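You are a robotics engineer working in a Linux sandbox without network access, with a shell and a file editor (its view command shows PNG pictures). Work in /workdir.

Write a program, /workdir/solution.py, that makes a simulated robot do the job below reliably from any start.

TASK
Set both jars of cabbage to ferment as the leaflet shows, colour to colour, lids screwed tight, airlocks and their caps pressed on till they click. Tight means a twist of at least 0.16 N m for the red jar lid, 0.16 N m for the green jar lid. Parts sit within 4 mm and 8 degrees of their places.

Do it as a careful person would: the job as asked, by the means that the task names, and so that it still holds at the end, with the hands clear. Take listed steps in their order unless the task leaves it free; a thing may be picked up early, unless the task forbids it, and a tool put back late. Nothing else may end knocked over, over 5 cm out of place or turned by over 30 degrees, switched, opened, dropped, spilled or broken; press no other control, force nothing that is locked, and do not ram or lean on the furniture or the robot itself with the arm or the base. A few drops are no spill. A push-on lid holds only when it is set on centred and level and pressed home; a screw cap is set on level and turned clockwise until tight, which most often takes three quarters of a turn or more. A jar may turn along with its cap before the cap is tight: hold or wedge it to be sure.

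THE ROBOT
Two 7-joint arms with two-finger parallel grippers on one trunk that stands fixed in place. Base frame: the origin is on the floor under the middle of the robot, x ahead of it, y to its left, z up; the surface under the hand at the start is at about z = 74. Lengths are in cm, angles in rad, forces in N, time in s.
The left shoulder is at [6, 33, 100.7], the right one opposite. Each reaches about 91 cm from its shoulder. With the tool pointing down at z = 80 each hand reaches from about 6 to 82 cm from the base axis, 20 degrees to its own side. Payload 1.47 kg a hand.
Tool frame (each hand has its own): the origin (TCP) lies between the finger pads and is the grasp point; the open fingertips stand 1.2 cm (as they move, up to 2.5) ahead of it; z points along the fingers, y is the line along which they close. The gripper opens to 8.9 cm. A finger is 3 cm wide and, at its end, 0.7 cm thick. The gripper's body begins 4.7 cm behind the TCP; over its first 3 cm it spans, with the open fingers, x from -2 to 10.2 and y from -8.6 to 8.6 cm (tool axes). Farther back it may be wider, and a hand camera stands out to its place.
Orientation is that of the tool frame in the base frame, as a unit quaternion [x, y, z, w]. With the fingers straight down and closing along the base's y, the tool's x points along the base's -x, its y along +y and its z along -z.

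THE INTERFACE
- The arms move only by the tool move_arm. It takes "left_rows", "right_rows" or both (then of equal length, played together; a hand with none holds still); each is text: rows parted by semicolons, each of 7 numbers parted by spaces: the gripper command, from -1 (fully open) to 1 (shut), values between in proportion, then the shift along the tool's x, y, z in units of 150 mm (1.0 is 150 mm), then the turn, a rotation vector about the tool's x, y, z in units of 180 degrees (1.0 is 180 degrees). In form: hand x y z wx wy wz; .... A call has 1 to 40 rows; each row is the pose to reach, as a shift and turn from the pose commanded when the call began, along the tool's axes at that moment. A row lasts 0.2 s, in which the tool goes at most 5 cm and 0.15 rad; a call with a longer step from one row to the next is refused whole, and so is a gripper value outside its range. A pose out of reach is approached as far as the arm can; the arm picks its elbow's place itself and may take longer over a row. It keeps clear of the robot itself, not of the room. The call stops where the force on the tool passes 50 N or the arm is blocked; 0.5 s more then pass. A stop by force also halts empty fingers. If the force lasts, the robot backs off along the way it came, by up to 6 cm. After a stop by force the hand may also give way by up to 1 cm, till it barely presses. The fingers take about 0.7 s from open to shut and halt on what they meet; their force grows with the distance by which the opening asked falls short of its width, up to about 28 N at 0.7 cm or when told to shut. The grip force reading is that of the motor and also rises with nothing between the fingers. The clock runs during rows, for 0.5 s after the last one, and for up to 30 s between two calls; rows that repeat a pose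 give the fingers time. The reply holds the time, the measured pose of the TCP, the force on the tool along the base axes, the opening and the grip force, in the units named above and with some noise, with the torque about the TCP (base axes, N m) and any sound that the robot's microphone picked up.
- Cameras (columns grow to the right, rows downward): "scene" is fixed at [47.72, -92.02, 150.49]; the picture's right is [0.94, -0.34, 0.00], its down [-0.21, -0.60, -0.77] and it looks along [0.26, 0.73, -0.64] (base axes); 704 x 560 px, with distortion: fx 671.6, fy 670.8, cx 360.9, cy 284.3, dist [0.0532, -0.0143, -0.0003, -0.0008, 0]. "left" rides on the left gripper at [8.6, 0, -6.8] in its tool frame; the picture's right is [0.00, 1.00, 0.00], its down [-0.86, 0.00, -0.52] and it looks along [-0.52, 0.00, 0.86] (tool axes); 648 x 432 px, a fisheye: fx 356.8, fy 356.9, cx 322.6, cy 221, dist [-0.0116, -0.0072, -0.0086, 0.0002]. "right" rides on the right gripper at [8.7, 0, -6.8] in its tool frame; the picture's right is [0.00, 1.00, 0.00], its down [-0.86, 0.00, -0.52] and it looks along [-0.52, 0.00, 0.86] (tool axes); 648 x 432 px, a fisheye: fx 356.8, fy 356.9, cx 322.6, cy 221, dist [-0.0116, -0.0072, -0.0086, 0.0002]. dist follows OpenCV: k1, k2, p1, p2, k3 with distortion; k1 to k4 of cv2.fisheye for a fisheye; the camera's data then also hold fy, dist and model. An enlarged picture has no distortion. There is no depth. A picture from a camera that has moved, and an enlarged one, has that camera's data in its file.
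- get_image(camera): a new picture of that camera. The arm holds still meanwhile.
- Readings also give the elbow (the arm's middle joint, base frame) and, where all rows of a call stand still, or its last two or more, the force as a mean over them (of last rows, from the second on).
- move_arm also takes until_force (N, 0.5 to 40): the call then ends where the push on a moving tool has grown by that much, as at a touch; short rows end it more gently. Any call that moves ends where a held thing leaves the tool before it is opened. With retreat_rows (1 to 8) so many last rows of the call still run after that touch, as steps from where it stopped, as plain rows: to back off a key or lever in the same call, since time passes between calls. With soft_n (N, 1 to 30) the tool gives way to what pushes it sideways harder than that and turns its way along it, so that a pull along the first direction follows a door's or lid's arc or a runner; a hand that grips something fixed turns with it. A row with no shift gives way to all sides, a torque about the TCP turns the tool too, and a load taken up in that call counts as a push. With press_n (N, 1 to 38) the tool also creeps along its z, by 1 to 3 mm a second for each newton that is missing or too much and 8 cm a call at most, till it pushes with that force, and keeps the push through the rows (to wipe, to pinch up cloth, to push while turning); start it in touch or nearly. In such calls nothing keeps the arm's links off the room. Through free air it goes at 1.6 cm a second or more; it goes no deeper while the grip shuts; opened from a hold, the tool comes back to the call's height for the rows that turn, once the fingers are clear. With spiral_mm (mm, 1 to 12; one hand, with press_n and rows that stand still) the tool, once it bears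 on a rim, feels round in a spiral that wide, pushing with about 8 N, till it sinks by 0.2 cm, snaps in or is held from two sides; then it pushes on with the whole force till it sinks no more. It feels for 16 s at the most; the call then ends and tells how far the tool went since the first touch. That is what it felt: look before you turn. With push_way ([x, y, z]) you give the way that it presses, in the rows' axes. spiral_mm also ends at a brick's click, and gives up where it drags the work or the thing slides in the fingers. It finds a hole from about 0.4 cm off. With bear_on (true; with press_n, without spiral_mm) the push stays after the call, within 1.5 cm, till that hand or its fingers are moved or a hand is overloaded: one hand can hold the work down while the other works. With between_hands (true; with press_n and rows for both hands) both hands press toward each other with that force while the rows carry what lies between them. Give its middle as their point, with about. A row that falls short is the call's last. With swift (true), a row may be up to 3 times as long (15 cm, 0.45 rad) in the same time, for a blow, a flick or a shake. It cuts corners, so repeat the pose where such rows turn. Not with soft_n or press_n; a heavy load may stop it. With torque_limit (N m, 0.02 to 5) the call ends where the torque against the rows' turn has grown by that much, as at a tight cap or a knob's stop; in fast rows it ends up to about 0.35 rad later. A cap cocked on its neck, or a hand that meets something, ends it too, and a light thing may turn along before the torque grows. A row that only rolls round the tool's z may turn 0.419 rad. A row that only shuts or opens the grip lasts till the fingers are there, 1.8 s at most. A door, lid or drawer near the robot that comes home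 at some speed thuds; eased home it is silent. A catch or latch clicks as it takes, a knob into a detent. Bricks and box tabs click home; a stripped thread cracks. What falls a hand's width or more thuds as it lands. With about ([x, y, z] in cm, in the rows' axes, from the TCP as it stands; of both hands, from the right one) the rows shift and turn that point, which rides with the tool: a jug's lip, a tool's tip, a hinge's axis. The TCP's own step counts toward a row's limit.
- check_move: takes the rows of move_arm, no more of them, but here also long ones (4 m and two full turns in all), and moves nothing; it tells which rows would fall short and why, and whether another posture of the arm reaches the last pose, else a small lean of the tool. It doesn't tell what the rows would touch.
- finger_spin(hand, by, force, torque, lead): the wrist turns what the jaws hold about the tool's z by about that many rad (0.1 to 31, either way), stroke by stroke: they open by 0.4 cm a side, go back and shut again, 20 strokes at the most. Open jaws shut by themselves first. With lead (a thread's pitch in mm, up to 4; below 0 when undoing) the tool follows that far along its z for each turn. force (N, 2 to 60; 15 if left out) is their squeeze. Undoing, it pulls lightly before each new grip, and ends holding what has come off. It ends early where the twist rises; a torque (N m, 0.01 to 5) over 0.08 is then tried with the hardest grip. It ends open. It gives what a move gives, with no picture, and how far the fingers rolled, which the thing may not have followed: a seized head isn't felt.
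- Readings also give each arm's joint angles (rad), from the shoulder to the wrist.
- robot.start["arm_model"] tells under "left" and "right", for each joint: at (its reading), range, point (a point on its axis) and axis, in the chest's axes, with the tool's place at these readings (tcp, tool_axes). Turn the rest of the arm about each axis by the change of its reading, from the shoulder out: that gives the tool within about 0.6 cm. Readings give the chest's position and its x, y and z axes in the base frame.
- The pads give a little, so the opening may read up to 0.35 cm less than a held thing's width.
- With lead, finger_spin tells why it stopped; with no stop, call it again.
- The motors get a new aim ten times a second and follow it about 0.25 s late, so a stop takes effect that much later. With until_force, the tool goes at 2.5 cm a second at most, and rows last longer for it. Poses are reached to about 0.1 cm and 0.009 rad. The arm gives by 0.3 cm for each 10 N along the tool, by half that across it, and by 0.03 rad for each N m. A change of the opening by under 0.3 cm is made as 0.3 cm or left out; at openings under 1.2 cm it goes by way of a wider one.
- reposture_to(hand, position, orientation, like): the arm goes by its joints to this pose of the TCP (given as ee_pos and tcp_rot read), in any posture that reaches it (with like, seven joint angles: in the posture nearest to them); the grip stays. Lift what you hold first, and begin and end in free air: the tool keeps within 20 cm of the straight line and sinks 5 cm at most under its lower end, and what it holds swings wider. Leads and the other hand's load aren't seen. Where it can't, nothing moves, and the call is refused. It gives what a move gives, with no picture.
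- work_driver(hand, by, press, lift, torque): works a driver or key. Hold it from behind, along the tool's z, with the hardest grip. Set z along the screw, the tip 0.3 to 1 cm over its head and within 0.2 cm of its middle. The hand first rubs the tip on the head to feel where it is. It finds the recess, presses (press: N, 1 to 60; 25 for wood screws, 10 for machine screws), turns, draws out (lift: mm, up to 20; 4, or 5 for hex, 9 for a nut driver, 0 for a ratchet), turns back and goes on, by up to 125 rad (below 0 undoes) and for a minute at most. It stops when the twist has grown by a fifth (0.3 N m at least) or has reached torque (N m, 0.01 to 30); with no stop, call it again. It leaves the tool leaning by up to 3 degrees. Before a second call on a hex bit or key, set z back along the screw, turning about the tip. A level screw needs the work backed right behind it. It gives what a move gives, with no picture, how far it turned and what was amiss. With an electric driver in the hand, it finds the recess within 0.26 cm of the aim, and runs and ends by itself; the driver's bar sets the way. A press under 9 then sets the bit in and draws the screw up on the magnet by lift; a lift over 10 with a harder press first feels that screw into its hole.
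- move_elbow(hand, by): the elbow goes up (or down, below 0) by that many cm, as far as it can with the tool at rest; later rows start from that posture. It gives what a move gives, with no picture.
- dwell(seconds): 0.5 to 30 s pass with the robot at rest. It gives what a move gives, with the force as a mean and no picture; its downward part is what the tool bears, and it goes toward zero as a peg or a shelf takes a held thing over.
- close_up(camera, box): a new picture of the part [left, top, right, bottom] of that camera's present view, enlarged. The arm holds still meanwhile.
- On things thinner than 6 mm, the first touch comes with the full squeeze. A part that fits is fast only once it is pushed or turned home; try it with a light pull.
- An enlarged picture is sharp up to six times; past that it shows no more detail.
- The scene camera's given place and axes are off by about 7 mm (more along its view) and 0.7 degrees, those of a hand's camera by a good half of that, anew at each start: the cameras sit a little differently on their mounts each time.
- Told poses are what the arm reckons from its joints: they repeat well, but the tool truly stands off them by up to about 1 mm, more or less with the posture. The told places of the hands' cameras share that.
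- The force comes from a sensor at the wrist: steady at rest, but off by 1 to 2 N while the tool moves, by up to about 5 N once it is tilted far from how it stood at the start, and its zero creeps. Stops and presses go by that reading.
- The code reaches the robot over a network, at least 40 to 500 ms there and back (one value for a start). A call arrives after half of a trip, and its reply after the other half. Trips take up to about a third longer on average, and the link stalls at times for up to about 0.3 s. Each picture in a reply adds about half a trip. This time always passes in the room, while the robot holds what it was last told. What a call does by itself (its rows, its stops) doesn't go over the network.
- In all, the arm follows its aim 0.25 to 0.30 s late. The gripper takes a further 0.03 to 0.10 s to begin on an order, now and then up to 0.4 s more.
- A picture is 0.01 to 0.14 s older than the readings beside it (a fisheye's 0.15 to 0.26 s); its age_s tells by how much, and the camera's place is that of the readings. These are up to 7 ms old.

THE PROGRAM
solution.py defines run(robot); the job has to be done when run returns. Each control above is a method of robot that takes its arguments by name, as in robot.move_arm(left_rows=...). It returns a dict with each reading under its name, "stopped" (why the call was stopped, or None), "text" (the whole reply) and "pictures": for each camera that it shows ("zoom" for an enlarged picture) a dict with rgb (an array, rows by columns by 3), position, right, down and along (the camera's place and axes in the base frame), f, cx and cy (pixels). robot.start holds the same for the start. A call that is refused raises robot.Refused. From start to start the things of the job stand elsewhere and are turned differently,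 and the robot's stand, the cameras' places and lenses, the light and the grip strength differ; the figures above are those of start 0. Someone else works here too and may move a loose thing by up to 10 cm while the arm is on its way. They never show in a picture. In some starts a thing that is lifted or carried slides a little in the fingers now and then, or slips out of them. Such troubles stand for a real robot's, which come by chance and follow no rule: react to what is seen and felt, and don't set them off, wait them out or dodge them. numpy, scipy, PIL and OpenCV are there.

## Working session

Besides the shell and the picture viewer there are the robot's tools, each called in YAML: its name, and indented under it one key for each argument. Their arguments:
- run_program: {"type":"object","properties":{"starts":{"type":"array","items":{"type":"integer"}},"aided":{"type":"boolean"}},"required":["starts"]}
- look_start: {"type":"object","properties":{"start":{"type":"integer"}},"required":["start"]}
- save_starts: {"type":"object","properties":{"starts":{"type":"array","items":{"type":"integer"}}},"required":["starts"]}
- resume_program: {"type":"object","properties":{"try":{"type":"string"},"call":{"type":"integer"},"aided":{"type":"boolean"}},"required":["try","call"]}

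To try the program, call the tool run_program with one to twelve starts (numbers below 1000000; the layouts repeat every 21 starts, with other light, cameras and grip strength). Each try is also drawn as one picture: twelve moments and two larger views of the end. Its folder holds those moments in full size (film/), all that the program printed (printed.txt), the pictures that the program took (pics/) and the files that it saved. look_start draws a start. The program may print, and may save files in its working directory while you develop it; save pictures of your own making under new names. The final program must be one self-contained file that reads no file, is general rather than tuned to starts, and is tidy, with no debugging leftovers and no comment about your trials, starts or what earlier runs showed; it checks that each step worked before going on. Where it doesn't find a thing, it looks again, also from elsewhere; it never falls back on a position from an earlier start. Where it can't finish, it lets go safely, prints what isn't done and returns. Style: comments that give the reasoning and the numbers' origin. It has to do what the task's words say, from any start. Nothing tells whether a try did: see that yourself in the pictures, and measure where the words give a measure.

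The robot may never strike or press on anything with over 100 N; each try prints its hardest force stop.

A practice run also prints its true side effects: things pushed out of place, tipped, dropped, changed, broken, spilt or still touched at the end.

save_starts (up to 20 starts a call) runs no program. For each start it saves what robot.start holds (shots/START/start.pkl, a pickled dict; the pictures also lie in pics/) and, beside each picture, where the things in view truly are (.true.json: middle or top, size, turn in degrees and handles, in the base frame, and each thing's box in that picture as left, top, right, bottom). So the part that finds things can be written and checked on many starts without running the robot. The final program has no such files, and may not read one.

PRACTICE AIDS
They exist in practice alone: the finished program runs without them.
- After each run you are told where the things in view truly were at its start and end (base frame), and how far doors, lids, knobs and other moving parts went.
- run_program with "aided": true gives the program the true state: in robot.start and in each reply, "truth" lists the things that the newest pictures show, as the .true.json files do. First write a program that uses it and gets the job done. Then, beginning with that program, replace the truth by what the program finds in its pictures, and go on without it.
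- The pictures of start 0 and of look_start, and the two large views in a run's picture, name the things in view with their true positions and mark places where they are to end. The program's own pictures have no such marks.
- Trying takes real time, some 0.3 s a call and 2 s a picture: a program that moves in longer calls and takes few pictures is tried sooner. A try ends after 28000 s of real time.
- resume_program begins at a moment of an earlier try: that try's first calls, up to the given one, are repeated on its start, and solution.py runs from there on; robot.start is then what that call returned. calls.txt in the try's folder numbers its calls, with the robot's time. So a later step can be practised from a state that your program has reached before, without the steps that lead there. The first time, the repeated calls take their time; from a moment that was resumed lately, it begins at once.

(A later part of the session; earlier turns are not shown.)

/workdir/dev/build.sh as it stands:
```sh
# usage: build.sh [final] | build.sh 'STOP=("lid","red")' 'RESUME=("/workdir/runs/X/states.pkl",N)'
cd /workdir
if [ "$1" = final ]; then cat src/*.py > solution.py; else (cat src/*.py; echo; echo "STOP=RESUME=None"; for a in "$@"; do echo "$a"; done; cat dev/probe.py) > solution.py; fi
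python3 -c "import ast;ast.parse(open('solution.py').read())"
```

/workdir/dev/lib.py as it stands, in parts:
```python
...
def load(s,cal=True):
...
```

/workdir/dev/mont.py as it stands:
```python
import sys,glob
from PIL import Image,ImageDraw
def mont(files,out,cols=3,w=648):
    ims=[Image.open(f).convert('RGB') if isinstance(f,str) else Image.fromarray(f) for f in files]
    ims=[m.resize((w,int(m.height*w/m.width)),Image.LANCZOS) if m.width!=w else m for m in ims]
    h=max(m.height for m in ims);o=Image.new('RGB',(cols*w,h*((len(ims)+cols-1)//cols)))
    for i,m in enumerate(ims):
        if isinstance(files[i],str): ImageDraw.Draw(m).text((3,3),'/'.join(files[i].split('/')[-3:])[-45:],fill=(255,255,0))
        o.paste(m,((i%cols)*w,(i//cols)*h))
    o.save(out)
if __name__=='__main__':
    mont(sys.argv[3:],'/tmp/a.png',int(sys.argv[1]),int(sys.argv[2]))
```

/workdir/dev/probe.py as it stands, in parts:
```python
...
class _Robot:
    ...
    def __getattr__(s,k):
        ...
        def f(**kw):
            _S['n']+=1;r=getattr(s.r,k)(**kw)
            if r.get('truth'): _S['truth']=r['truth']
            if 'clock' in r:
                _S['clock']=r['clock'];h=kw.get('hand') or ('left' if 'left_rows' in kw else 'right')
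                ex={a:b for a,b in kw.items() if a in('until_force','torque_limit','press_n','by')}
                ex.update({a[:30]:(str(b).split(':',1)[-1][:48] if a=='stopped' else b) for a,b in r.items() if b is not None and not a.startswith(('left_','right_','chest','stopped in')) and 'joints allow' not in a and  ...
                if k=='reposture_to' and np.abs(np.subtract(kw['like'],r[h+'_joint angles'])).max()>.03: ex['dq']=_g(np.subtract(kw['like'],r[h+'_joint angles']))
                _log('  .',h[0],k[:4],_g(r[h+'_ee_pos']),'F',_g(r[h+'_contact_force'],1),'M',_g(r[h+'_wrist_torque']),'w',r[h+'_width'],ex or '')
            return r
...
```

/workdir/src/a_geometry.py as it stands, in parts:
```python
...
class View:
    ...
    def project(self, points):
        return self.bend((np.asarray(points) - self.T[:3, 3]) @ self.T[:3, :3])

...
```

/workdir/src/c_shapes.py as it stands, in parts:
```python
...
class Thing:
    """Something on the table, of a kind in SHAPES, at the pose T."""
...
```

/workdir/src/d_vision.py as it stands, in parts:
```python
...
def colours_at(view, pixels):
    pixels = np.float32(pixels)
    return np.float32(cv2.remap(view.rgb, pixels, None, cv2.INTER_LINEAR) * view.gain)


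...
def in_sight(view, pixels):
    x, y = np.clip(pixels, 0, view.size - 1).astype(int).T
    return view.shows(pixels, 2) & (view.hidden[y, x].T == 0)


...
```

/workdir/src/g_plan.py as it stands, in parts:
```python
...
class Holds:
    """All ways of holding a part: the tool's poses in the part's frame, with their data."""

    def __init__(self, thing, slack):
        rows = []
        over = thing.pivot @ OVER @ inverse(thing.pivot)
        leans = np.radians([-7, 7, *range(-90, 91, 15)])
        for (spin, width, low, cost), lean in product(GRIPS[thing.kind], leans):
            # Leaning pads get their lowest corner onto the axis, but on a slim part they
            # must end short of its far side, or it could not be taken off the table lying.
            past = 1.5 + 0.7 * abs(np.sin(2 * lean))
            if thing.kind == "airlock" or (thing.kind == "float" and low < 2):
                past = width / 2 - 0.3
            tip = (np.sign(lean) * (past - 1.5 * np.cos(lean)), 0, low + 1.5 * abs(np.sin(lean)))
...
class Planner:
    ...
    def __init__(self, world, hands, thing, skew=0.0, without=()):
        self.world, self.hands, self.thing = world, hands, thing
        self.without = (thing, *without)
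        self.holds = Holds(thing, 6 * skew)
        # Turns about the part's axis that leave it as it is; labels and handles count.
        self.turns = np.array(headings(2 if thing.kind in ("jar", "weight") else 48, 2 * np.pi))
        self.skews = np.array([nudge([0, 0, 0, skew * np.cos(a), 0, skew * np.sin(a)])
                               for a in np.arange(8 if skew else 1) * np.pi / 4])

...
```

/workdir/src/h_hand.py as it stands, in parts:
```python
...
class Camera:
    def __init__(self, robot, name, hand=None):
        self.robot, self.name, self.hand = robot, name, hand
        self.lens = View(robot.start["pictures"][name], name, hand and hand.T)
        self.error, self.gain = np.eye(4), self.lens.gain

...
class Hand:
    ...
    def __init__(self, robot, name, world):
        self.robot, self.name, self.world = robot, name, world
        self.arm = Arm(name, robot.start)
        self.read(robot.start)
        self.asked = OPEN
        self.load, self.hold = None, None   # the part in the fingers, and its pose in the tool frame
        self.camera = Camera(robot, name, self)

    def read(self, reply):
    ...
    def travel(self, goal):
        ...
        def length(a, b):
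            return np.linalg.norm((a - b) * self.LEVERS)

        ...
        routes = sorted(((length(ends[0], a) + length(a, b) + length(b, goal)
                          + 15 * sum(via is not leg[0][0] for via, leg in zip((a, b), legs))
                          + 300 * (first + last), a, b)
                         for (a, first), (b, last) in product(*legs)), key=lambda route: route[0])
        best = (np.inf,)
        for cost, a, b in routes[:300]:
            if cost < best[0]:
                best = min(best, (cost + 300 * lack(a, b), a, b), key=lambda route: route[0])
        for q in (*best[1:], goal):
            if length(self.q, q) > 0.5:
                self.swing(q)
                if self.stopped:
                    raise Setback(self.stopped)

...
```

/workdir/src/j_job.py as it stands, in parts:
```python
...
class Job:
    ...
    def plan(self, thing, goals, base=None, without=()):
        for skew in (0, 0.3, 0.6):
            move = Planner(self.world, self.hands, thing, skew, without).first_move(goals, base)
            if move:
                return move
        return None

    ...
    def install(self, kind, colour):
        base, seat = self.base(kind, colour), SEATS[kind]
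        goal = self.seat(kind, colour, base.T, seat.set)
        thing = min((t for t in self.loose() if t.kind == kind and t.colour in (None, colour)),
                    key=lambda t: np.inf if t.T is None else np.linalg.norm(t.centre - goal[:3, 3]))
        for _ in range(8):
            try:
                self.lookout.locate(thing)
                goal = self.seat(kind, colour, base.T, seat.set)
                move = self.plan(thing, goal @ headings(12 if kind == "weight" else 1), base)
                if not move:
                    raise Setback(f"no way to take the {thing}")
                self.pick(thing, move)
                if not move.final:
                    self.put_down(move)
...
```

```bash
cd /workdir && python3 - <<'E'
p='src/g_plan.py';s=open(p).read()
s=s.replace("""    def __init__(self, thing, slack):
        rows = []
""","""    def __init__(self, kind, slack):
        thing, rows = Thing(kind, T=np.eye(4)), []
""").replace("Holds(thing, 6 * skew)","Holds(thing.kind, 6 * skew)")
open(p,'w').write(s)
p='src/h_hand.py';s=open(p).read()
s=s.replace("""        for q in (*best[1:], goal):
            if length(self.q, q) > 0.5:
""","""        route = (ends[0], *best[1:], goal)
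        for before, q in zip(route, route[1:]):
            if length(before, q) > 0.5:
""")
open(p,'w').write(s)
p='src/j_job.py';s=open(p).read()
s=s.replace("for _ in range(8):\n            try:","for _ in range(4):\n            try:")
open(p,'w').write(s)
p='dev/probe.py';s=open(p).read()
s=s.replace(".max()>.03: ex['dq']",".max()>.15: ex['dq']").replace("str(b).split(':',1)[-1][:48]","str(b).split(':',1)[-1][:48].replace(' the force on the tool changed by as much as was','FORCE')")
open(p,'w').write(s)
E
bash dev/all.sh dev/plan.py 2>&1 | grep -o "^[0-9]* \|[a-zA-Z]*J:[^ ]*\|[^ ]*NONE" | tr '\n' ' '; bash dev/build.sh
```

```text
0  1  2  3  rJ:l30/120[6]r45/45 gJ:~l20/15 4  gJ:r30/120l45/45 5  6  7  8  9  10  11  rJ:l30/60w7.1 gJ:r30/-120w7.1[11]r45/45w7.1 12  13  14  gJ:r15/105[6]r45/45 15  gJ:r15/105l30/-60 16  gJ:r0/-90w7.1[10]r45/45w7.1 17  18  gJ:r30/120w7.1[11]r30/-60w7.1 19  
```

run_program:
  starts: [5,7,3,11]
  aided: true

```text
start 5: the program ran to its end; ended at 438 s after 199 calls; force stops 0; side effects: kraut red lock is still touched; picture: runs/013_start5/film.png
truly, at the start (base frame, cm): jar stand middle [64.3, -12.9, 75.6], turned -98.0 degrees; red cabbage jar middle [58.0, 9.3, 82.4], turned -151.0 degrees; glass weight middle [49.7, 5.9, 76.3], turned 0.0 degrees; airlock float middle [63.9, 19.6, 77.5], turned -94.0 degrees; white cabbage jar middle [49.1, -48.3, 82.4], turned -136.0 degrees; glass weight middle [44.8, -23.9, 75.5], turned -76.0 degrees; airlock float middle [61.0, -40.9, 77.5], turned -90.0 degrees; red jar lid middle [61.0, -47.3, 76.9], turned -103.0 degrees; red airlock middle [85.4, 30.2, 75.6], turned 76.0 degrees; red airlock cap middle [74.9, -53.8, 75.6], turned 115.0 degrees; green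 jar lid middle [48.4, -3.5, 75.3], turned -179.0 degrees; green airlock middle [67.1, -57.7, 75.6], turned -161.0 degrees; green airlock cap middle [56.4, 26.9, 76.3], turned -147.0 degrees; fermenting set right board middle [60.0, -40.9, 74.8], turned -90.0 degrees; fermenting set left board middle [62.9, 19.7, 74.8], turned -94.0 degrees
truly, at the end (base frame, cm): jar stand middle [64.3, -12.9, 75.6], turned -98.0 degrees; red cabbage jar middle [65.2, -6.8, 82.0], turned -99.0 degrees; glass weight middle [65.2, -6.8, 87.0], turned 68.0 degrees; airlock float middle [63.9, 19.6, 77.5], turned -94.0 degrees; white cabbage jar middle [63.5, -19.1, 82.0], turned -99.0 degrees; glass weight middle [63.6, -19.1, 87.0], turned -129.0 degrees; airlock float middle [61.0, -40.9, 77.5], turned -90.0 degrees; red jar lid middle [65.2, -6.8, 88.8], turned -47.0 degrees; red airlock middle [80.4, 30.4, 98.5], turned 76.0 degrees; red airlock cap middle [74.9, -53.8, 75.6], turned 115.0 degrees; green jar lid middle [63.5, -19.1, 88.8], turned 160.0 degrees; green airlock middle [67.1, -57.7, 75.6], turned -161.0 degrees; green airlock cap middle [56.4, 26.9, 76.3], turned -147.0 degrees; fermenting set left board middle [62.9, 19.7, 74.8], turned -94.0 degrees; fermenting set leaflet middle [94.9, -7.3, 87.3], turned -90.0 degrees
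it found no way there; nothing moved

start 7: the program ran to its end; ended at 248 s after 139 calls; force stops 0; side effects: none; picture: runs/013_start7/film.png
truly, at the start (base frame, cm): jar stand middle [65.9, 6.1, 75.6], turned -86.0 degrees; red cabbage jar middle [82.1, 41.9, 80.8], turned 124.0 degrees; glass weight middle [71.4, 44.7, 77.1], turned 69.0 degrees; airlock float middle [64.5, 35.5, 77.5], turned -90.0 degrees; white cabbage jar middle [67.8, -16.0, 82.4], turned -45.0 degrees; glass weight middle [66.1, -33.1, 77.1], turned 137.0 degrees; airlock float middle [63.1, -27.3, 77.5], turned -88.0 degrees; red jar lid middle [48.1, -15.5, 76.4], turned 169.0 degrees; red airlock middle [43.3, 28.4, 75.6], turned 143.0 degrees; red airlock cap middle [68.8, -41.3, 75.6], turned -13.0 degrees; green jar lid middle [49.6, 14.5, 75.3], turned 144.0 degrees; green airlock middle [83.7, -34.3, 75.6], turned -88.0 degrees; green airlock cap middle [64.9, 47.8, 76.3], turned 104.0 degrees; folded green t-shirt middle [59.1, -61.9, 79.2], turned -90.0 degrees; folded grey t-shirt middle [59.7, -62.5, 77.1], turned -89.0 degrees; folded red t-shirt middle [60.0, -62.0, 75.0], turned -91.0 degrees
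truly, at the end (base frame, cm): jar stand middle [66.0, 6.1, 75.6], turned -86.0 degrees; red cabbage jar middle [65.5, 12.3, 82.0], turned 95.0 degrees; glass weight middle [71.4, 44.7, 77.1], turned 69.0 degrees; airlock float middle [64.5, 35.5, 77.5], turned -90.0 degrees; white cabbage jar middle [66.4, -0.1, 82.0], turned -86.0 degrees; glass weight middle [65.6, 12.4, 87.0], turned -160.0 degrees; airlock float middle [63.1, -27.3, 77.5], turned -88.0 degrees; red airlock middle [43.3, 28.4, 75.6], turned 143.0 degrees; red airlock cap middle [68.8, -41.3, 75.6], turned -13.0 degrees; green jar lid middle [49.6, 14.5, 75.3], turned 144.0 degrees; green airlock middle [83.7, -34.3, 75.6], turned -88.0 degrees; green airlock cap middle [64.9, 47.8, 76.3], turned 104.0 degrees; blue t-shirt middle [88.3, -63.2, 77.5], its own corners (two of the hem, then the upper outer ends) [[85.8, -65.9, 74.5], [86.9, -60.0, 74.5], [85.2, -54.1, 74.5], [92.8, -67.7, 74.5]], the middle of its top edge [89.5, -61.9, 80.2], 20% lying open; washing tub middle [87.5, -62.0, 77.0], turned -90.0 degrees; folded green t-shirt middle [59.1, -61.9, 79.2], turned -90.0 degrees
no way to take the weight
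no way to take the weight
no way to take the weight
no way to take the weight

start 3: the program ran to its end; ended at 118 s after 42 calls; force stops 0; side effects: kraut red jar is still touched; picture: runs/013_start3/film.png
truly, at the start (base frame, cm): jar stand middle [68.5, 1.0, 75.6], turned -90.0 degrees; red cabbage jar middle [94.3, 33.2, 77.0], turned -80.0 degrees; glass weight middle [74.8, 22.4, 77.1], turned -56.0 degrees; airlock float middle [69.5, 30.5, 77.5], turned -90.0 degrees; white cabbage jar middle [79.9, 6.8, 80.8], turned 103.0 degrees; glass weight middle [57.3, -6.0, 75.5], turned 108.0 degrees; airlock float middle [67.4, -29.7, 77.5], turned -99.0 degrees; red jar lid middle [64.9, -17.5, 76.9], turned 71.0 degrees; red airlock middle [53.2, 7.9, 75.6], turned 149.0 degrees; red airlock cap middle [49.7, -32.6, 75.7], turned 69.0 degrees; green jar lid middle [70.2, 39.7, 76.9], turned 85.0 degrees; green airlock middle [80.3, -3.4, 75.6], turned -105.0 degrees; green airlock cap middle [55.0, 34.3, 76.3], turned 29.0 degrees; fermenting set right board middle [66.5, -29.5, 74.8], turned -99.0 degrees; fermenting set leaflet middle [96.6, -2.0, 87.3], turned -91.0 degrees
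truly, at the end (base frame, cm): jar stand middle [68.5, 1.0, 75.6], turned -90.0 degrees; red cabbage jar middle [57.6, -29.6, 80.7], turned -178.0 degrees; glass weight middle [74.8, 22.4, 77.1], turned -56.0 degrees; airlock float middle [69.5, 30.5, 77.5], turned -90.0 degrees; white cabbage jar middle [79.9, 6.8, 80.8], turned 103.0 degrees; glass weight middle [57.3, -6.0, 75.5], turned 108.0 degrees; airlock float middle [67.8, -33.1, 76.6], turned -175.0 degrees; red jar lid middle [58.7, -21.9, 76.9], turned 77.0 degrees; red airlock middle [53.2, 7.9, 75.6], turned 149.0 degrees; red airlock cap middle [49.7, -32.6, 75.7], turned 69.0 degrees; green jar lid middle [70.2, 39.7, 76.9], turned 85.0 degrees; green airlock middle [80.3, -3.4, 75.6], turned -105.0 degrees; green airlock cap middle [55.0, 34.3, 76.3], turned 29.0 degrees; fermenting set right board middle [66.5, -29.5, 74.8], turned -99.0 degrees; fermenting set leaflet middle [96.6, -2.0, 87.3], turned -91.0 degrees; folded green t-shirt middle [64.1, -66.8, 79.2], turned -90.0 degrees
the red jar cannot be set down as it is held

start 11: the program ran to its end; ended at 111 s after 44 calls; force stops 0; side effects: kraut red jar is still touched; picture: runs/013_start11/film.png
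truly, at the start (base frame, cm): jar stand middle [65.8, -10.3, 75.6], turned -94.0 degrees; red cabbage jar middle [58.2, 44.7, 77.5], turned 1.0 degrees; glass weight middle [57.2, 8.5, 77.1], turned 41.0 degrees; airlock float middle [62.1, 20.3, 77.5], turned -90.0 degrees; white cabbage jar middle [72.0, -63.3, 77.5], turned -6.0 degrees; glass weight middle [57.0, -52.3, 77.1], turned 37.0 degrees; airlock float middle [60.8, -40.3, 77.5], turned -87.0 degrees; red jar lid middle [69.0, -33.2, 76.9], turned -51.0 degrees; red airlock middle [82.7, 26.0, 75.6], turned -58.0 degrees; red airlock cap middle [47.6, -18.4, 74.7], turned 19.0 degrees; green jar lid middle [45.6, 9.6, 76.4], turned -148.0 degrees; green airlock middle [64.7, -60.5, 75.6], turned 93.0 degrees; green airlock cap middle [43.8, 24.3, 74.7], turned -79.0 degrees; fermenting set right board middle [59.8, -40.3, 74.8], turned -87.0 degrees; fermenting set left board middle [61.1, 20.3, 74.8], turned -90.0 degrees
truly, at the end (base frame, cm): jar stand middle [65.8, -10.3, 75.6], turned -94.0 degrees; red cabbage jar middle [69.3, 11.2, 99.2], turned -93.0 degrees; glass weight middle [57.2, 8.5, 77.1], turned 41.0 degrees; airlock float middle [62.1, 20.3, 77.5], turned -90.0 degrees; white cabbage jar middle [72.0, -63.3, 77.5], turned -6.0 degrees; glass weight middle [57.0, -52.3, 77.1], turned 37.0 degrees; airlock float middle [60.8, -40.3, 77.5], turned -87.0 degrees; red jar lid middle [69.0, -33.2, 76.9], turned -51.0 degrees; red airlock middle [82.7, 26.0, 75.6], turned -58.0 degrees; red airlock cap middle [47.6, -18.4, 74.7], turned 19.0 degrees; green jar lid middle [45.6, 9.6, 76.4], turned -148.0 degrees; green airlock middle [64.7, -60.5, 75.6], turned 93.0 degrees; green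 airlock cap middle [43.8, 24.3, 74.7], turned -79.0 degrees; fermenting set left board middle [61.1, 20.3, 74.8], turned -90.0 degrees; fermenting set leaflet middle [95.3, -8.3, 87.3], turned -101.0 degrees
it found no way there; nothing moved
```

```bash
cd /workdir; sed -n '/STEP jar red/,/STEP jar green/p;/STEP weight red/,/STEP weight green/p;/STEP lid red/,/STEP lid green/p;/STEP airlock red/,$p' runs/013_start5/log.txt | cut -c1-170 | sed "s/'until_force'/uf/;s/'stopped': //"
```

```text
62 c29 ==== STEP jar red
90 c30   . l repo 60.74 19.39 95.58 F 0.7 0.2 -0.1 M -0.03 0.06 -0.06 w 8.88 
94 c32   . l repo 56.23 -0.52 96.06 F -0.4 0.0 0.0 M -0.02 -0.04 -0.03 w 8.88 
94 c33 locate red jar 0.46 d -0.1 -0.1 0.0 at 58.0 9.2 82.5 t0 err -0.02 -0.15 0.05 t0
94 c33 PLAN red jar right tilt 0 hold 0 w6.0 open 7.6 final True cost 0.5
97 c34   . l repo 37.66 36.18 114.42 F 0.0 0.1 -0.1 M -0.02 0.00 0.00 w 8.88 
98 c35   . r move 37.63 -36.18 114.49 F 0.2 0.0 -0.2 M 0.00 0.02 0.00 w 7.59 
101 c36   . r repo 57.91 9.19 93.96 F 0.3 -0.2 0.1 M 0.02 0.04 0.00 w 7.59 
101 c37 pick red jar 0.47 n88 d 0.04 -0.02 -0.14 r0.1 at 58.0 9.1 82.3 t0 err 0.03 -0.17 -0.09 t0
106 c38   . r move 58.04 9.13 85.20 F -0.2 -0.2 -0.2 M 0.02 -0.03 0.00 w 7.59 {uf: 6}
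108 c39   . r move 57.97 9.12 85.29 F -1.0 1.5 0.4 M 0.15 0.20 -0.06 w 6.0 
110 c40   . r move 58.05 9.09 88.27 F -0.1 -0.1 -4.9 M 0.00 -0.01 0.00 w 6.0 
112 c41   . r repo 54.16 5.97 95.20 F 0.3 0.0 -4.7 M -0.01 0.05 0.00 w 6.0 
114 c42   . r repo 53.28 -14.90 87.66 F 0.0 -0.2 -4.8 M 0.02 -0.01 -0.01 w 6.0 
117 c44   . r repo 64.57 -12.52 91.62 F -0.4 0.0 -4.6 M -0.01 -0.06 0.00 w 6.0 
119 c45   . r repo 69.31 -10.91 89.72 F -0.1 -0.1 -4.5 M 0.00 -0.01 0.00 w 6.0 
119 c46 sight_base stand 0.94 n171 d 0.08 -0.02 0.00 r0.1 at 64.5 -13.0 75.6 t0 err 0.24 -0.14 0.00 t0
119 c47 measure_hold red jar 0.54 n63 d 0.21 -0.01 0.16 r0.0 at 69.5 -10.9 87.0 t0 err 0.21 -0.11 0.15 t0
119 c47 measure_hold red jar 0.59 n62 d 0.20 0.11 0.15 r1.4 at 69.5 -11.0 87.0 t1 err 0.19 -0.16 0.13 t0
122 c48   . r repo 65.17 -6.93 87.59 F -0.3 0.0 -4.5 M 0.03 -0.03 0.00 w 6.0 
123 c49   . r move 65.25 -6.86 87.12 F -0.1 -0.6 -5.1 M 0.08 0.00 0.00 w 6.0 
124 c50   . r move 65.15 -6.84 87.12 F 0.1 -0.2 -4.7 M 0.01 0.02 0.00 w 6.0 
130 c51   . r move 65.18 -6.91 84.92 F 0.0 0.8 -2.8 M 0.00 -0.04 0.01 w 6.0 {uf: 3, 'FORCE'}
132 c52   . r move 65.13 -6.97 84.89 F 0.1 -0.3 -0.2 M 0.03 0.00 0.00 w 7.56 
134 c53   . r move 65.13 -6.90 92.41 F 0.0 0.0 -0.4 M -0.01 0.00 -0.01 w 7.56 
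134 c53 ==== STEP jar green
182 c80 ==== STEP weight red
184 c81   . r repo 37.62 -36.16 114.45 F 0.1 0.0 -0.4 M -0.01 0.02 0.00 w 7.56 
187 c82   . l repo 48.04 4.10 88.06 F -0.4 0.1 0.2 M -0.03 -0.05 -0.01 w 8.88 
190 c84   . l repo 51.71 8.07 87.91 F 0.3 0.3 -0.4 M -0.05 0.06 0.00 w 8.88 
190 c85 locate weight 0.66 d -0.0 0.1 0.1 at 49.8 5.9 76.4 t29 err 0.05 0.03 0.08 t29
190 c85 PLAN weight right tilt 29 hold -7 w0.8 open 1.6 final True cost 0.5
194 c86   . l repo 37.72 36.12 114.46 F -0.1 0.2 0.2 M -0.03 -0.02 0.01 w 8.88 
196 c87   . r move 37.66 -36.15 114.46 F 0.3 -0.2 -0.5 M 0.02 0.04 0.00 w 1.59 
198 c88   . r repo 50.59 0.34 88.59 F 0.5 -0.4 -0.2 M 0.06 0.08 0.03 w 1.59 
199 c89   . r repo 50.11 2.76 82.20 F 0.1 -0.1 -0.3 M 0.03 0.03 0.01 w 1.59 
199 c90 pick weight 0.72 n61 d 0.07 -0.08 -0.06 r0.2 at 49.8 5.8 76.3 t29 err 0.13 -0.05 0.02 t29
202 c91   . r move 49.82 4.70 78.69 F 0.4 -0.4 0.1 M 0.03 0.07 0.02 w 1.59 {uf: 6}
204 c92   . r move 49.83 4.66 78.71 F 0.4 -0.6 0.1 M 0.05 0.07 0.02 w 0.81 
205 c93   . r move 49.87 4.62 81.68 F 0.4 -0.3 -0.8 M 0.04 0.05 0.02 w 0.81 
208 c94   . r repo 58.92 -8.84 97.92 F 0.1 0.1 -1.1 M -0.04 0.02 0.01 w 0.81 
209 c95   . r repo 63.53 -6.72 95.81 F 0.1 -0.1 -0.8 M -0.01 0.02 0.01 w 0.81 
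211 c97   . r repo 63.44 -6.63 97.89 F 0.1 -0.1 -1.1 M -0.01 0.01 0.01 w 0.81 
212 c98   . r repo 69.44 -14.71 93.93 F 0.5 -0.1 -0.8 M -0.01 0.07 -0.01 w 0.81 
212 c99 sight_base red jar 0.42 n201 d 0.03 -0.17 -0.04 r1.8 at 65.4 -7.1 82.0 t0 err 0.22 -0.27 0.02 t0
212 c100 measure_hold weight 0.64 n47 d 0.19 -0.29 -0.15 r0.0 at 69.6 -15.1 91.2 t0 err 0.19 -0.23 -0.01 t0
212 c100 measure_hold weight 0.66 n47 d 0.20 -0.27 -0.15 r1.5 at 69.6 -15.1 91.2 t1 err 0.18 -0.24 -0.01 t0
215 c101   . r repo 65.29 -6.70 95.94 F -1.0 -0.4 -1.1 M 0.04 -0.14 0.02 w 0.81 
216 c102   . r repo 65.26 -6.64 94.05 F 0.0 -0.1 -0.9 M -0.01 -0.01 0.01 w 0.81 
218 c103   . r move 65.25 -6.64 93.52 F 0.2 0.2 -1.2 M -0.04 0.02 0.01 w 0.81 
219 c104   . r move 65.35 -6.69 93.57 F -0.1 0.0 -1.1 M -0.03 -0.02 0.00 w 0.81 
220 c105   . r move 65.25 -6.69 93.57 F 0.0 0.0 -1.2 M -0.03 -0.01 0.01 w 0.81 
228 c106   . r move 65.26 -6.64 89.71 F -0.1 -0.2 0.1 M 0.02 -0.01 0.00 w 0.81 {uf: 3, 'FORCE'}
230 c107   . r move 65.26 -6.65 89.71 F 0.0 -0.4 -0.3 M 0.02 0.01 0.01 w 1.56 
231 c108   . r move 65.41 -6.30 92.73 F 0.3 -0.1 -0.7 M -0.01 0.05 -0.01 w 1.59 
231 c108 ==== STEP weight green
274 c133 ==== STEP lid red
275 c134   . r repo 63.67 -19.25 94.39 F -0.2 -0.4 -0.1 M 0.04 -0.03 0.00 w 1.59 
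277 c135   . r repo 62.64 -46.22 89.01 F 0.0 -0.1 -0.1 M -0.02 -0.01 0.00 w 1.59 
280 c137   . r repo 59.68 -51.82 88.18 F 0.0 -0.8 0.0 M 0.07 0.01 0.00 w 1.59 
280 c138 locate red lid 0.92 d -0.0 0.0 -0.0 at 61.1 -47.5 76.9 t0 err 0.09 -0.16 -0.00 t0
280 c138 PLAN red lid right tilt 0 hold 0 w5.95 open 7.6 final True cost 0.5
283 c139   . r move 59.65 -51.91 88.20 F 0.1 -0.3 0.4 M 0.01 0.03 0.00 w 7.59 
285 c140   . r repo 61.07 -47.46 82.80 F -0.2 -0.1 0.4 M -0.02 -0.04 0.00 w 7.59 
285 c141 pick red lid 0.94 n68 d -0.02 0.01 -0.01 r0.1 at 61.1 -47.5 76.9 t0 err 0.06 -0.15 -0.01 t0
288 c142   . r move 61.10 -47.45 78.06 F 0.1 -0.2 0.3 M 0.02 0.01 0.00 w 7.59 {uf: 6}
290 c143   . r move 61.09 -47.45 78.08 F 0.0 -0.2 0.3 M 0.02 -0.01 0.00 w 5.97 
292 c144   . r move 61.11 -47.46 81.11 F 0.0 -0.3 -0.3 M 0.02 -0.02 0.00 w 5.97 
293 c145   . r repo 61.13 -47.52 92.12 F -0.1 -0.4 0.0 M 0.04 -0.02 0.01 w 5.97 
296 c146   . r repo 63.47 -9.15 94.13 F -0.1 -0.3 0.2 M 0.01 -0.02 0.01 w 5.97 
298 c148   . r repo 63.45 -9.25 96.12 F -0.5 0.0 0.1 M -0.02 -0.09 0.01 w 5.97 
300 c149   . r repo 61.45 -1.19 92.18 F 0.1 -0.7 -0.1 M 0.08 0.02 0.00 w 5.97 
300 c150 sight_base red jar 0.29 n187 d -0.06 0.07 -0.00 r0.7 at 65.4 -7.0 82.0 t0 err 0.17 -0.20 0.02 t0
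300 c151 measure_hold red lid 0.97 n58 d 0.01 -0.08 -0.04 r0.0 at 61.5 -1.3 91.0 t0 err 0.15 -0.17 -0.03 t0
300 c151 measure_hold red lid 0.97 n58 d 0.03 -0.07 -0.02 r0.5 at 61.5 -1.3 91.0 t0 err 0.16 -0.17 -0.02 t0
303 c152   . r repo 61.47 -1.13 94.18 F -0.2 -0.3 0.2 M 0.03 -0.05 0.00 w 5.97 
304 c153   . r repo 65.29 -6.79 92.19 F -0.2 -0.2 0.1 M 0.01 -0.04 0.00 w 5.97 
306 c154   . r move 65.37 -7.05 91.82 F 0.0 -0.3 0.1 M 0.02 -0.02 0.00 w 5.97 
307 c155   . r move 65.39 -6.90 91.82 F -0.2 -0.1 0.0 M -0.01 -0.04 0.00 w 5.97 
312 c156   . r move 65.34 -6.84 90.38 F 0.3 0.6 0.6 M 0.06 0.00 -0.01 w 5.97 {uf: 3, 'FORCE'}
348 c157   . r fing 65.16 -6.80 90.10 F 0.0 -0.3 0.3 M 0.02 -0.01 0.01 w 7.41 {'by': 10, 'the twist at the wrist rose to the torque asked ', 'fingers rolled': 
349 c158   . r move 65.16 -6.80 90.10 F -0.1 -0.3 0.2 M 0.02 -0.02 0.01 w 7.41 
351 c159   . r move 65.22 -6.75 93.83 F -0.2 -0.2 0.2 M 0.00 -0.03 0.00 w 7.41 
351 c159 ==== STEP lid green
414 c185 ==== STEP airlock red
417 c186   . r repo 37.60 -36.17 114.45 F 0.2 -0.2 0.1 M 0.01 0.02 0.00 w 7.56 
420 c187   . l repo 80.64 31.44 87.82 F -0.2 0.7 -0.3 M -0.10 -0.06 -0.02 w 8.88 
423 c189   . l repo 80.55 23.85 86.08 F -0.4 0.7 0.2 M -0.11 -0.05 -0.07 w 8.88 
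423 c190 locate red airlock 0.84 d -0.0 -0.0 -0.0 at 85.4 30.2 75.6 t90 err 0.05 -0.00 -0.00 t90
423 c190 PLAN red airlock left tilt 15 hold 105 w3.2 open 4.8 final True cost 3.2
426 c191   . l move 80.51 23.92 86.07 F -0.4 0.5 0.3 M -0.10 -0.04 -0.05 w 4.77 
428 c192   . l repo 82.81 30.79 84.07 F 0.3 0.4 0.1 M -0.06 0.05 -0.02 w 4.77 
429 c193   . l repo 82.82 30.81 82.03 F 0.0 0.5 -0.1 M -0.09 -0.02 -0.01 w 4.77 
429 c194 pick red airlock 0.85 n51 d -0.06 0.04 -0.04 r0.1 at 85.4 30.2 75.6 t90 err -0.01 0.03 -0.05 t90
433 c195   . l move 84.12 30.50 77.20 F 0.2 0.6 0.4 M -0.09 0.02 -0.02 w 4.77 {uf: 6}
435 c196   . l move 84.12 30.51 77.18 F 0.0 0.5 1.9 M -0.08 0.01 -0.02 w 3.21 
436 c197   . l move 84.08 30.51 80.06 F 0.0 0.3 0.1 M -0.05 0.00 -0.01 w 3.21 
438 c198   . l repo 79.12 30.79 100.06 F -0.2 0.2 -0.4 M -0.04 -0.05 0.00 w 3.21 
438 c199 SETBACK it found no way there; nothing moved
438 c199 END cpu 34
```

```bash
cd /workdir && for s in 3 11; do sed -n '/STEP jar red/,$p' runs/013_start$s/log.txt | cut -c1-170 | sed "s/'until_force'/uf/;s/'stopped': //"; done;  sed -n '/STEP weight green/,$p' runs/013_start7/log.txt | grep -v "  \. " | head -4
```

```text
61 c29 ==== STEP jar red
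93 c30   . l repo 84.71 25.79 88.47 F 0.6 0.9 0.1 M -0.10 0.09 0.06 w 8.87 
95 c32   . l repo 85.27 31.88 90.94 F 0.1 0.8 0.3 M -0.10 0.05 -0.01 w 8.87 
95 c33 locate red jar 0.57 d 0.0 -0.1 -0.0 at 94.2 33.1 77.0 t90 err -0.14 -0.15 -0.00 t90
95 c33 PLAN red jar left tilt 30 hold 120 w6.0 open 7.6 final False cost 6.4
101 c34   . l move 85.27 31.87 90.92 F 0.1 0.7 0.2 M -0.09 0.05 0.01 w 7.6 
103 c35   . l repo 84.64 31.30 83.60 F 0.2 0.9 0.4 M -0.12 0.08 0.00 w 7.6 
103 c36 pick red jar 0.82 n121 d -0.02 0.01 0.10 r0.4 at 94.1 33.1 77.1 t90 err -0.16 -0.12 0.14 t90
108 c37   . l move 88.15 31.99 77.42 F 0.2 0.8 0.2 M -0.11 0.07 -0.01 w 7.6 {uf: 6}
110 c38   . l move 88.18 32.01 77.47 F 0.5 1.3 0.3 M -0.09 -0.10 0.05 w 6.0 
112 c39   . l move 88.19 32.00 80.45 F 0.1 0.8 -4.6 M -0.14 0.26 -0.01 w 6.0 
114 c40   . l repo 83.18 32.04 110.29 F 0.7 0.8 -6.0 M -0.14 0.25 0.02 w 6.0 
117 c41   . l repo 57.47 -23.54 82.01 F 0.0 0.1 -3.9 M 0.20 0.00 0.01 w 6.04 
117 c42 measure_hold red jar 0.42 n114 d 0.05 -0.57 0.20 r0.0 at 57.5 -30.2 81.7 t91 err -0.08 -0.59 0.98 t112
117 c42 measure_hold red jar 0.67 n107 d 0.11 -0.38 1.77 r20.8 at 57.6 -29.5 80.8 t112 err 0.00 0.07 0.12 t112
117 c42 SETBACK the red jar cannot be set down as it is held
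117 c42 END cpu 34
57 c29 ==== STEP jar red
88 c30   . l repo 57.12 36.91 91.22 F 0.0 0.0 0.2 M -0.03 0.01 -0.01 w 8.88 
90 c32   . l repo 61.81 45.48 92.87 F -0.2 0.6 0.3 M -0.09 -0.03 0.01 w 8.88 
90 c33 locate red jar 0.72 d 0.1 -0.0 0.0 at 58.2 44.7 77.5 t90 err -0.03 -0.04 0.03 t90
90 c33 PLAN red jar left tilt 30 hold 60 w7.1 open 8.7 final True cost 4.3
92 c34   . l move 61.84 45.47 92.83 F -0.1 0.1 0.2 M -0.03 -0.03 0.00 w 8.88 
94 c35   . l repo 58.05 50.58 85.73 F 0.1 0.5 0.3 M -0.04 0.00 -0.02 w 8.88 
94 c36 pick red jar 0.35 n90 d 0.01 0.10 -0.08 r0.3 at 58.1 44.8 77.5 t90 err -0.06 0.05 -0.03 t90
99 c37   . l move 58.07 45.99 77.71 F -0.1 0.3 0.1 M -0.04 -0.02 0.00 w 8.88 {uf: 6}
101 c38   . l move 58.11 46.04 77.75 F -0.9 0.7 1.7 M -0.30 0.03 -0.01 w 6.96 
102 c39   . l move 58.08 46.06 80.67 F -0.1 0.5 -4.8 M 0.06 -0.01 -0.01 w 6.96 
104 c40   . l repo 58.01 48.59 91.00 F 0.1 0.2 -4.5 M 0.11 0.01 -0.01 w 6.96 
108 c41   . l repo 71.99 8.10 86.13 F -0.2 0.1 -4.8 M -0.02 -0.02 0.01 w 6.96 
111 c43   . l repo 69.05 11.37 100.52 F 0.1 0.2 -4.6 M 0.01 0.01 -0.03 w 6.96 
111 c44 SETBACK it found no way there; nothing moved
111 c44 END cpu 30
222 c122 ==== STEP weight green
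231 c127 locate weight 0.42 d 0.2 -0.1 0.1 at 99.1 -71.3 79.9 t90 err 33.51 -83.65 -7.07 t0
231 c127 PLAN weight None
231 c127 SETBACK no way to take the weight
```

```bash
cd /workdir && ls runs/013_start3 runs/013_start3/film | head -50 | tr '\n' ' '; tail -4 runs/013_start3/calls.txt | cut -c1-250; tail -2 runs/013_start11/calls.txt | cut -c1-500;tail -2 runs/013_start5/calls.txt | cut -c1-500; python3 dev/mont.py 3 600 $(ls runs/013_start3/film/* | tail -3) runs/013_start3/o00[2-4]*
```

```text
runs/013_start3: calls.txt film film.png log.txt o000_locate_jar.jpg o001_locate_jar.jpg o002_pick_jar.jpg o003_measure_hold_jar.jpg o004_measure_hold_jar.jpg pics printed.txt solution.py states.pkl  runs/013_start3/film: 00_0s.png 01_8s.png 02_14s.png 03_21s.png 04_27s.png 05_35s.png 06_48s.png 07_56s.png 08_93s.png 09_101s.png 10_114s.png 11_118s.png 39 111.8 s move_arm
40 113.8 s reposture_to
41 116.6 s reposture_to
42 117.3 s close_up
42 109.0 s get_image
43 110.7 s reposture_to
197 436.2 s move_arm
198 438.0 s reposture_to
```

View /tmp/a.png

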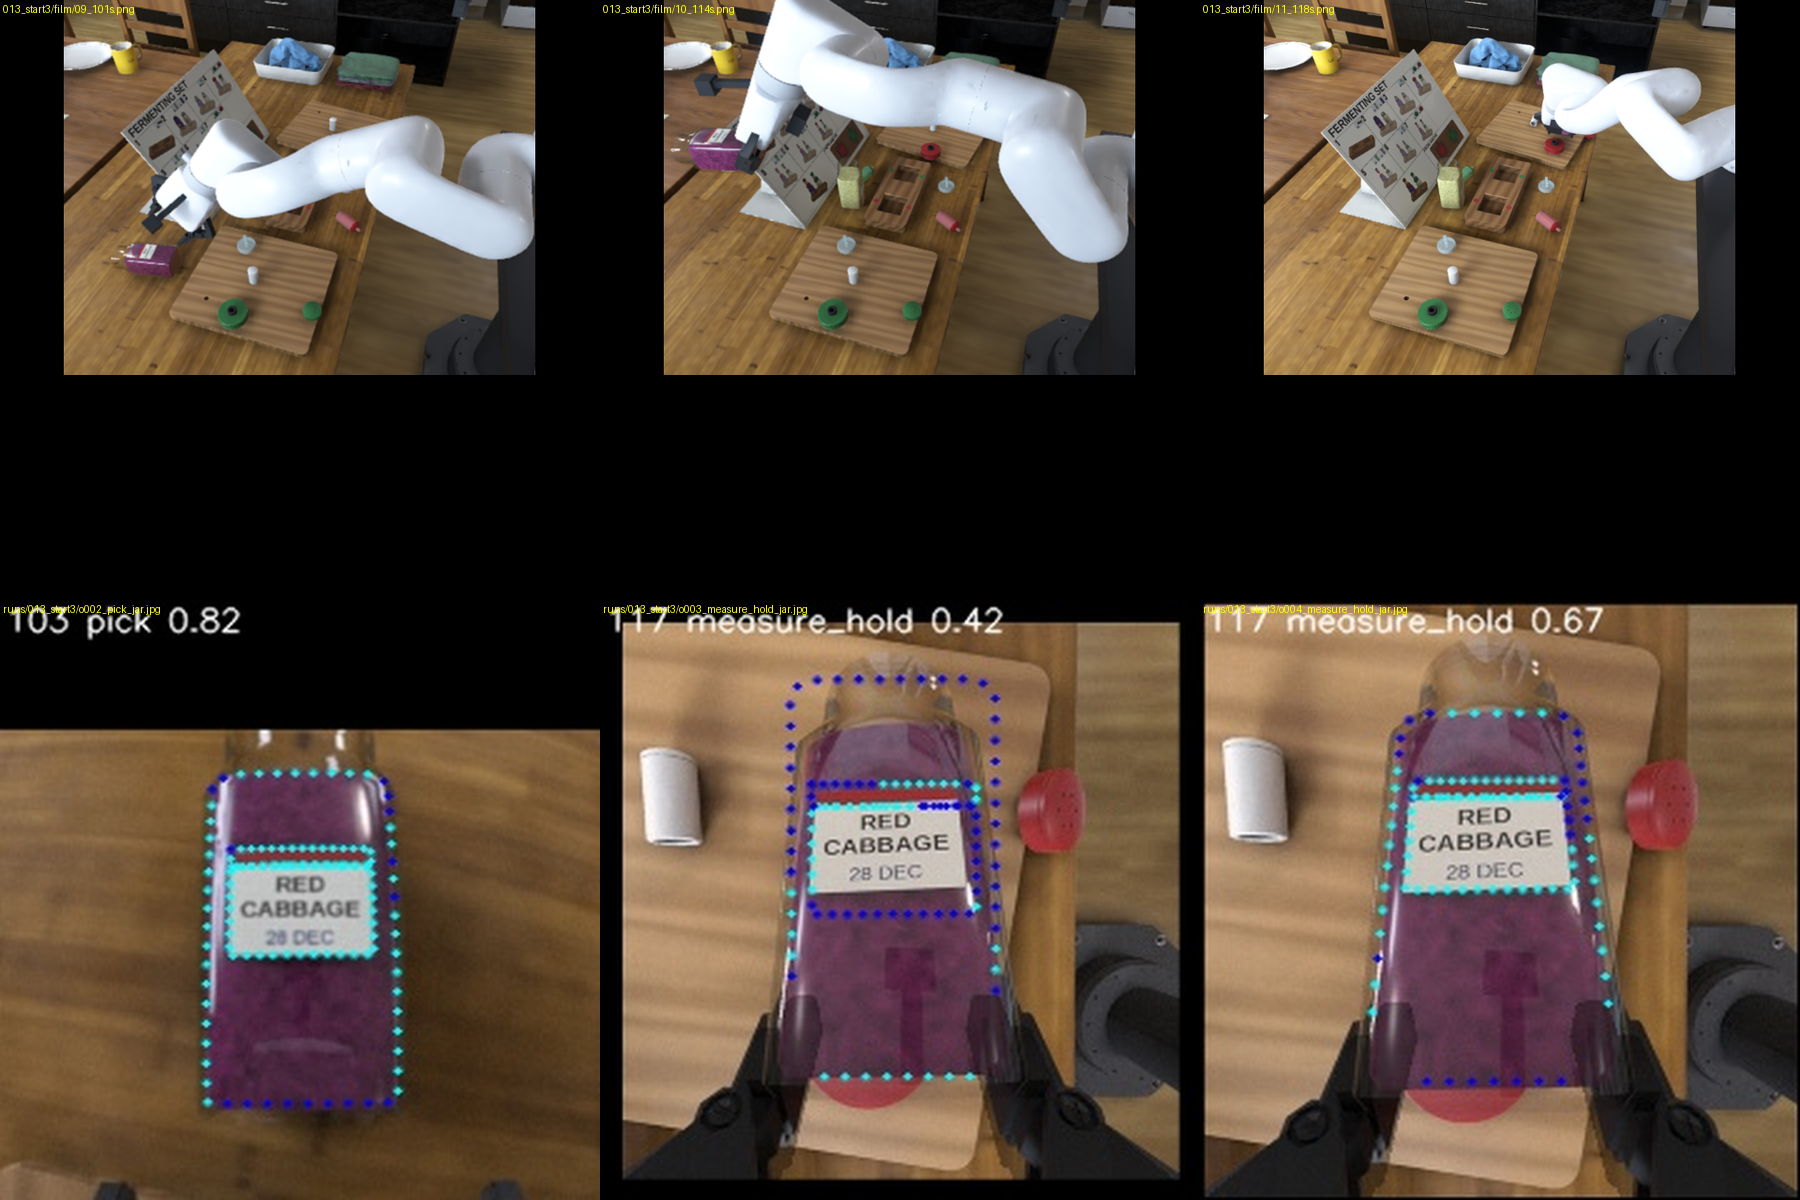

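```bash
cd /workdir && cat > /tmp/t.py <<'E'
exec(open('dev/lib.py').read())
R={'glass weight':[],'airlock float':[],'board':[]}
for s in range(20):
    V,tr=load(s);S=[v for v in V if not v.thing];row={k:[] for k in R}
    for t in tr:
        k='board' if 'board' in t['name'] else t['name']
        if k not in R: continue
        c=np.array(t['centre'])
        if k=='board': P=c+[0,0,.8]+np.array(list(product(range(-9,10,3),range(-9,10,3),[0])))
        elif k=='glass weight': P=c+[0,0,-.5]+np.array([[np.cos(a),np.sin(a),0] for a in np.arange(8)*.785])*1.3
        else: P=c+np.array([[0,0,z] for z in(-1,0,1,1.6)])
        for v in S:
            u=v.project(P);ok=in_sight(v,u)
            if ok.any(): rgb=colours_at(v,u[None])[0][ok]+1e-3;row[k]+=list(rgb[:,2]/rgb[:,0])
    print(s,*[np.percentile(row[k],p).round(2) for k,p in zip(R,([20,50],[20,50],[50,90,97]))],end=' | ' if s%2==0 else '\n')
E
python3 /tmp/t.py
```

```text
0 [1.03 1.07] [0.95 1.02] [0.57 0.88 1.06] | 1 [1.05 1.08] [0.92 1.03] [0.56 0.9  1.04]
2 [1.06 1.13] [0.95 1.01] [0.55 0.72 1.  ] | 3 [1.05 1.08] [0.95 1.01] [0.56 0.95 1.09]
4 [1.02 1.06] [0.9  1.01] [0.55 0.79 1.1 ] | 5 [0.9  1.07] [0.88 1.  ] [0.55 0.77 1.02]
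6 [1.06 1.1 ] [0.97 1.02] [0.56 0.74 1.02] | 7 [1.09 1.15] [0.93 1.03] [0.59 1.01 1.12]
8 [1.06 1.1 ] [0.91 0.99] [0.55 0.89 1.1 ] | 9 [1.01 1.11] [0.98 1.02] [0.55 0.83 1.04]
10 [1.07 1.12] [0.92 1.04] [0.58 0.72 1.04] | 11 [1.02 1.05] [1.   1.02] [0.55 0.72 1.02]
12 [1.02 1.08] [0.95 0.99] [0.54 0.81 1.09] | 13 [0.99 1.07] [0.92 1.01] [0.56 0.72 1.03]
14 [1.06 1.1 ] [0.91 1.04] [0.57 0.84 1.07] | 15 [1.01 1.1 ] [0.89 1.01] [0.55 0.84 1.03]
16 [1.02 1.05] [0.94 1.01] [0.56 0.77 1.07] | 17 [0.99 1.05] [0.92 0.98] [0.54 0.78 0.98]
18 [1.01 1.07] [0.91 1.  ] [0.55 0.81 1.  ] | 19 [1.07 1.15] [0.88 1.05] [0.57 0.86 1.05]
```

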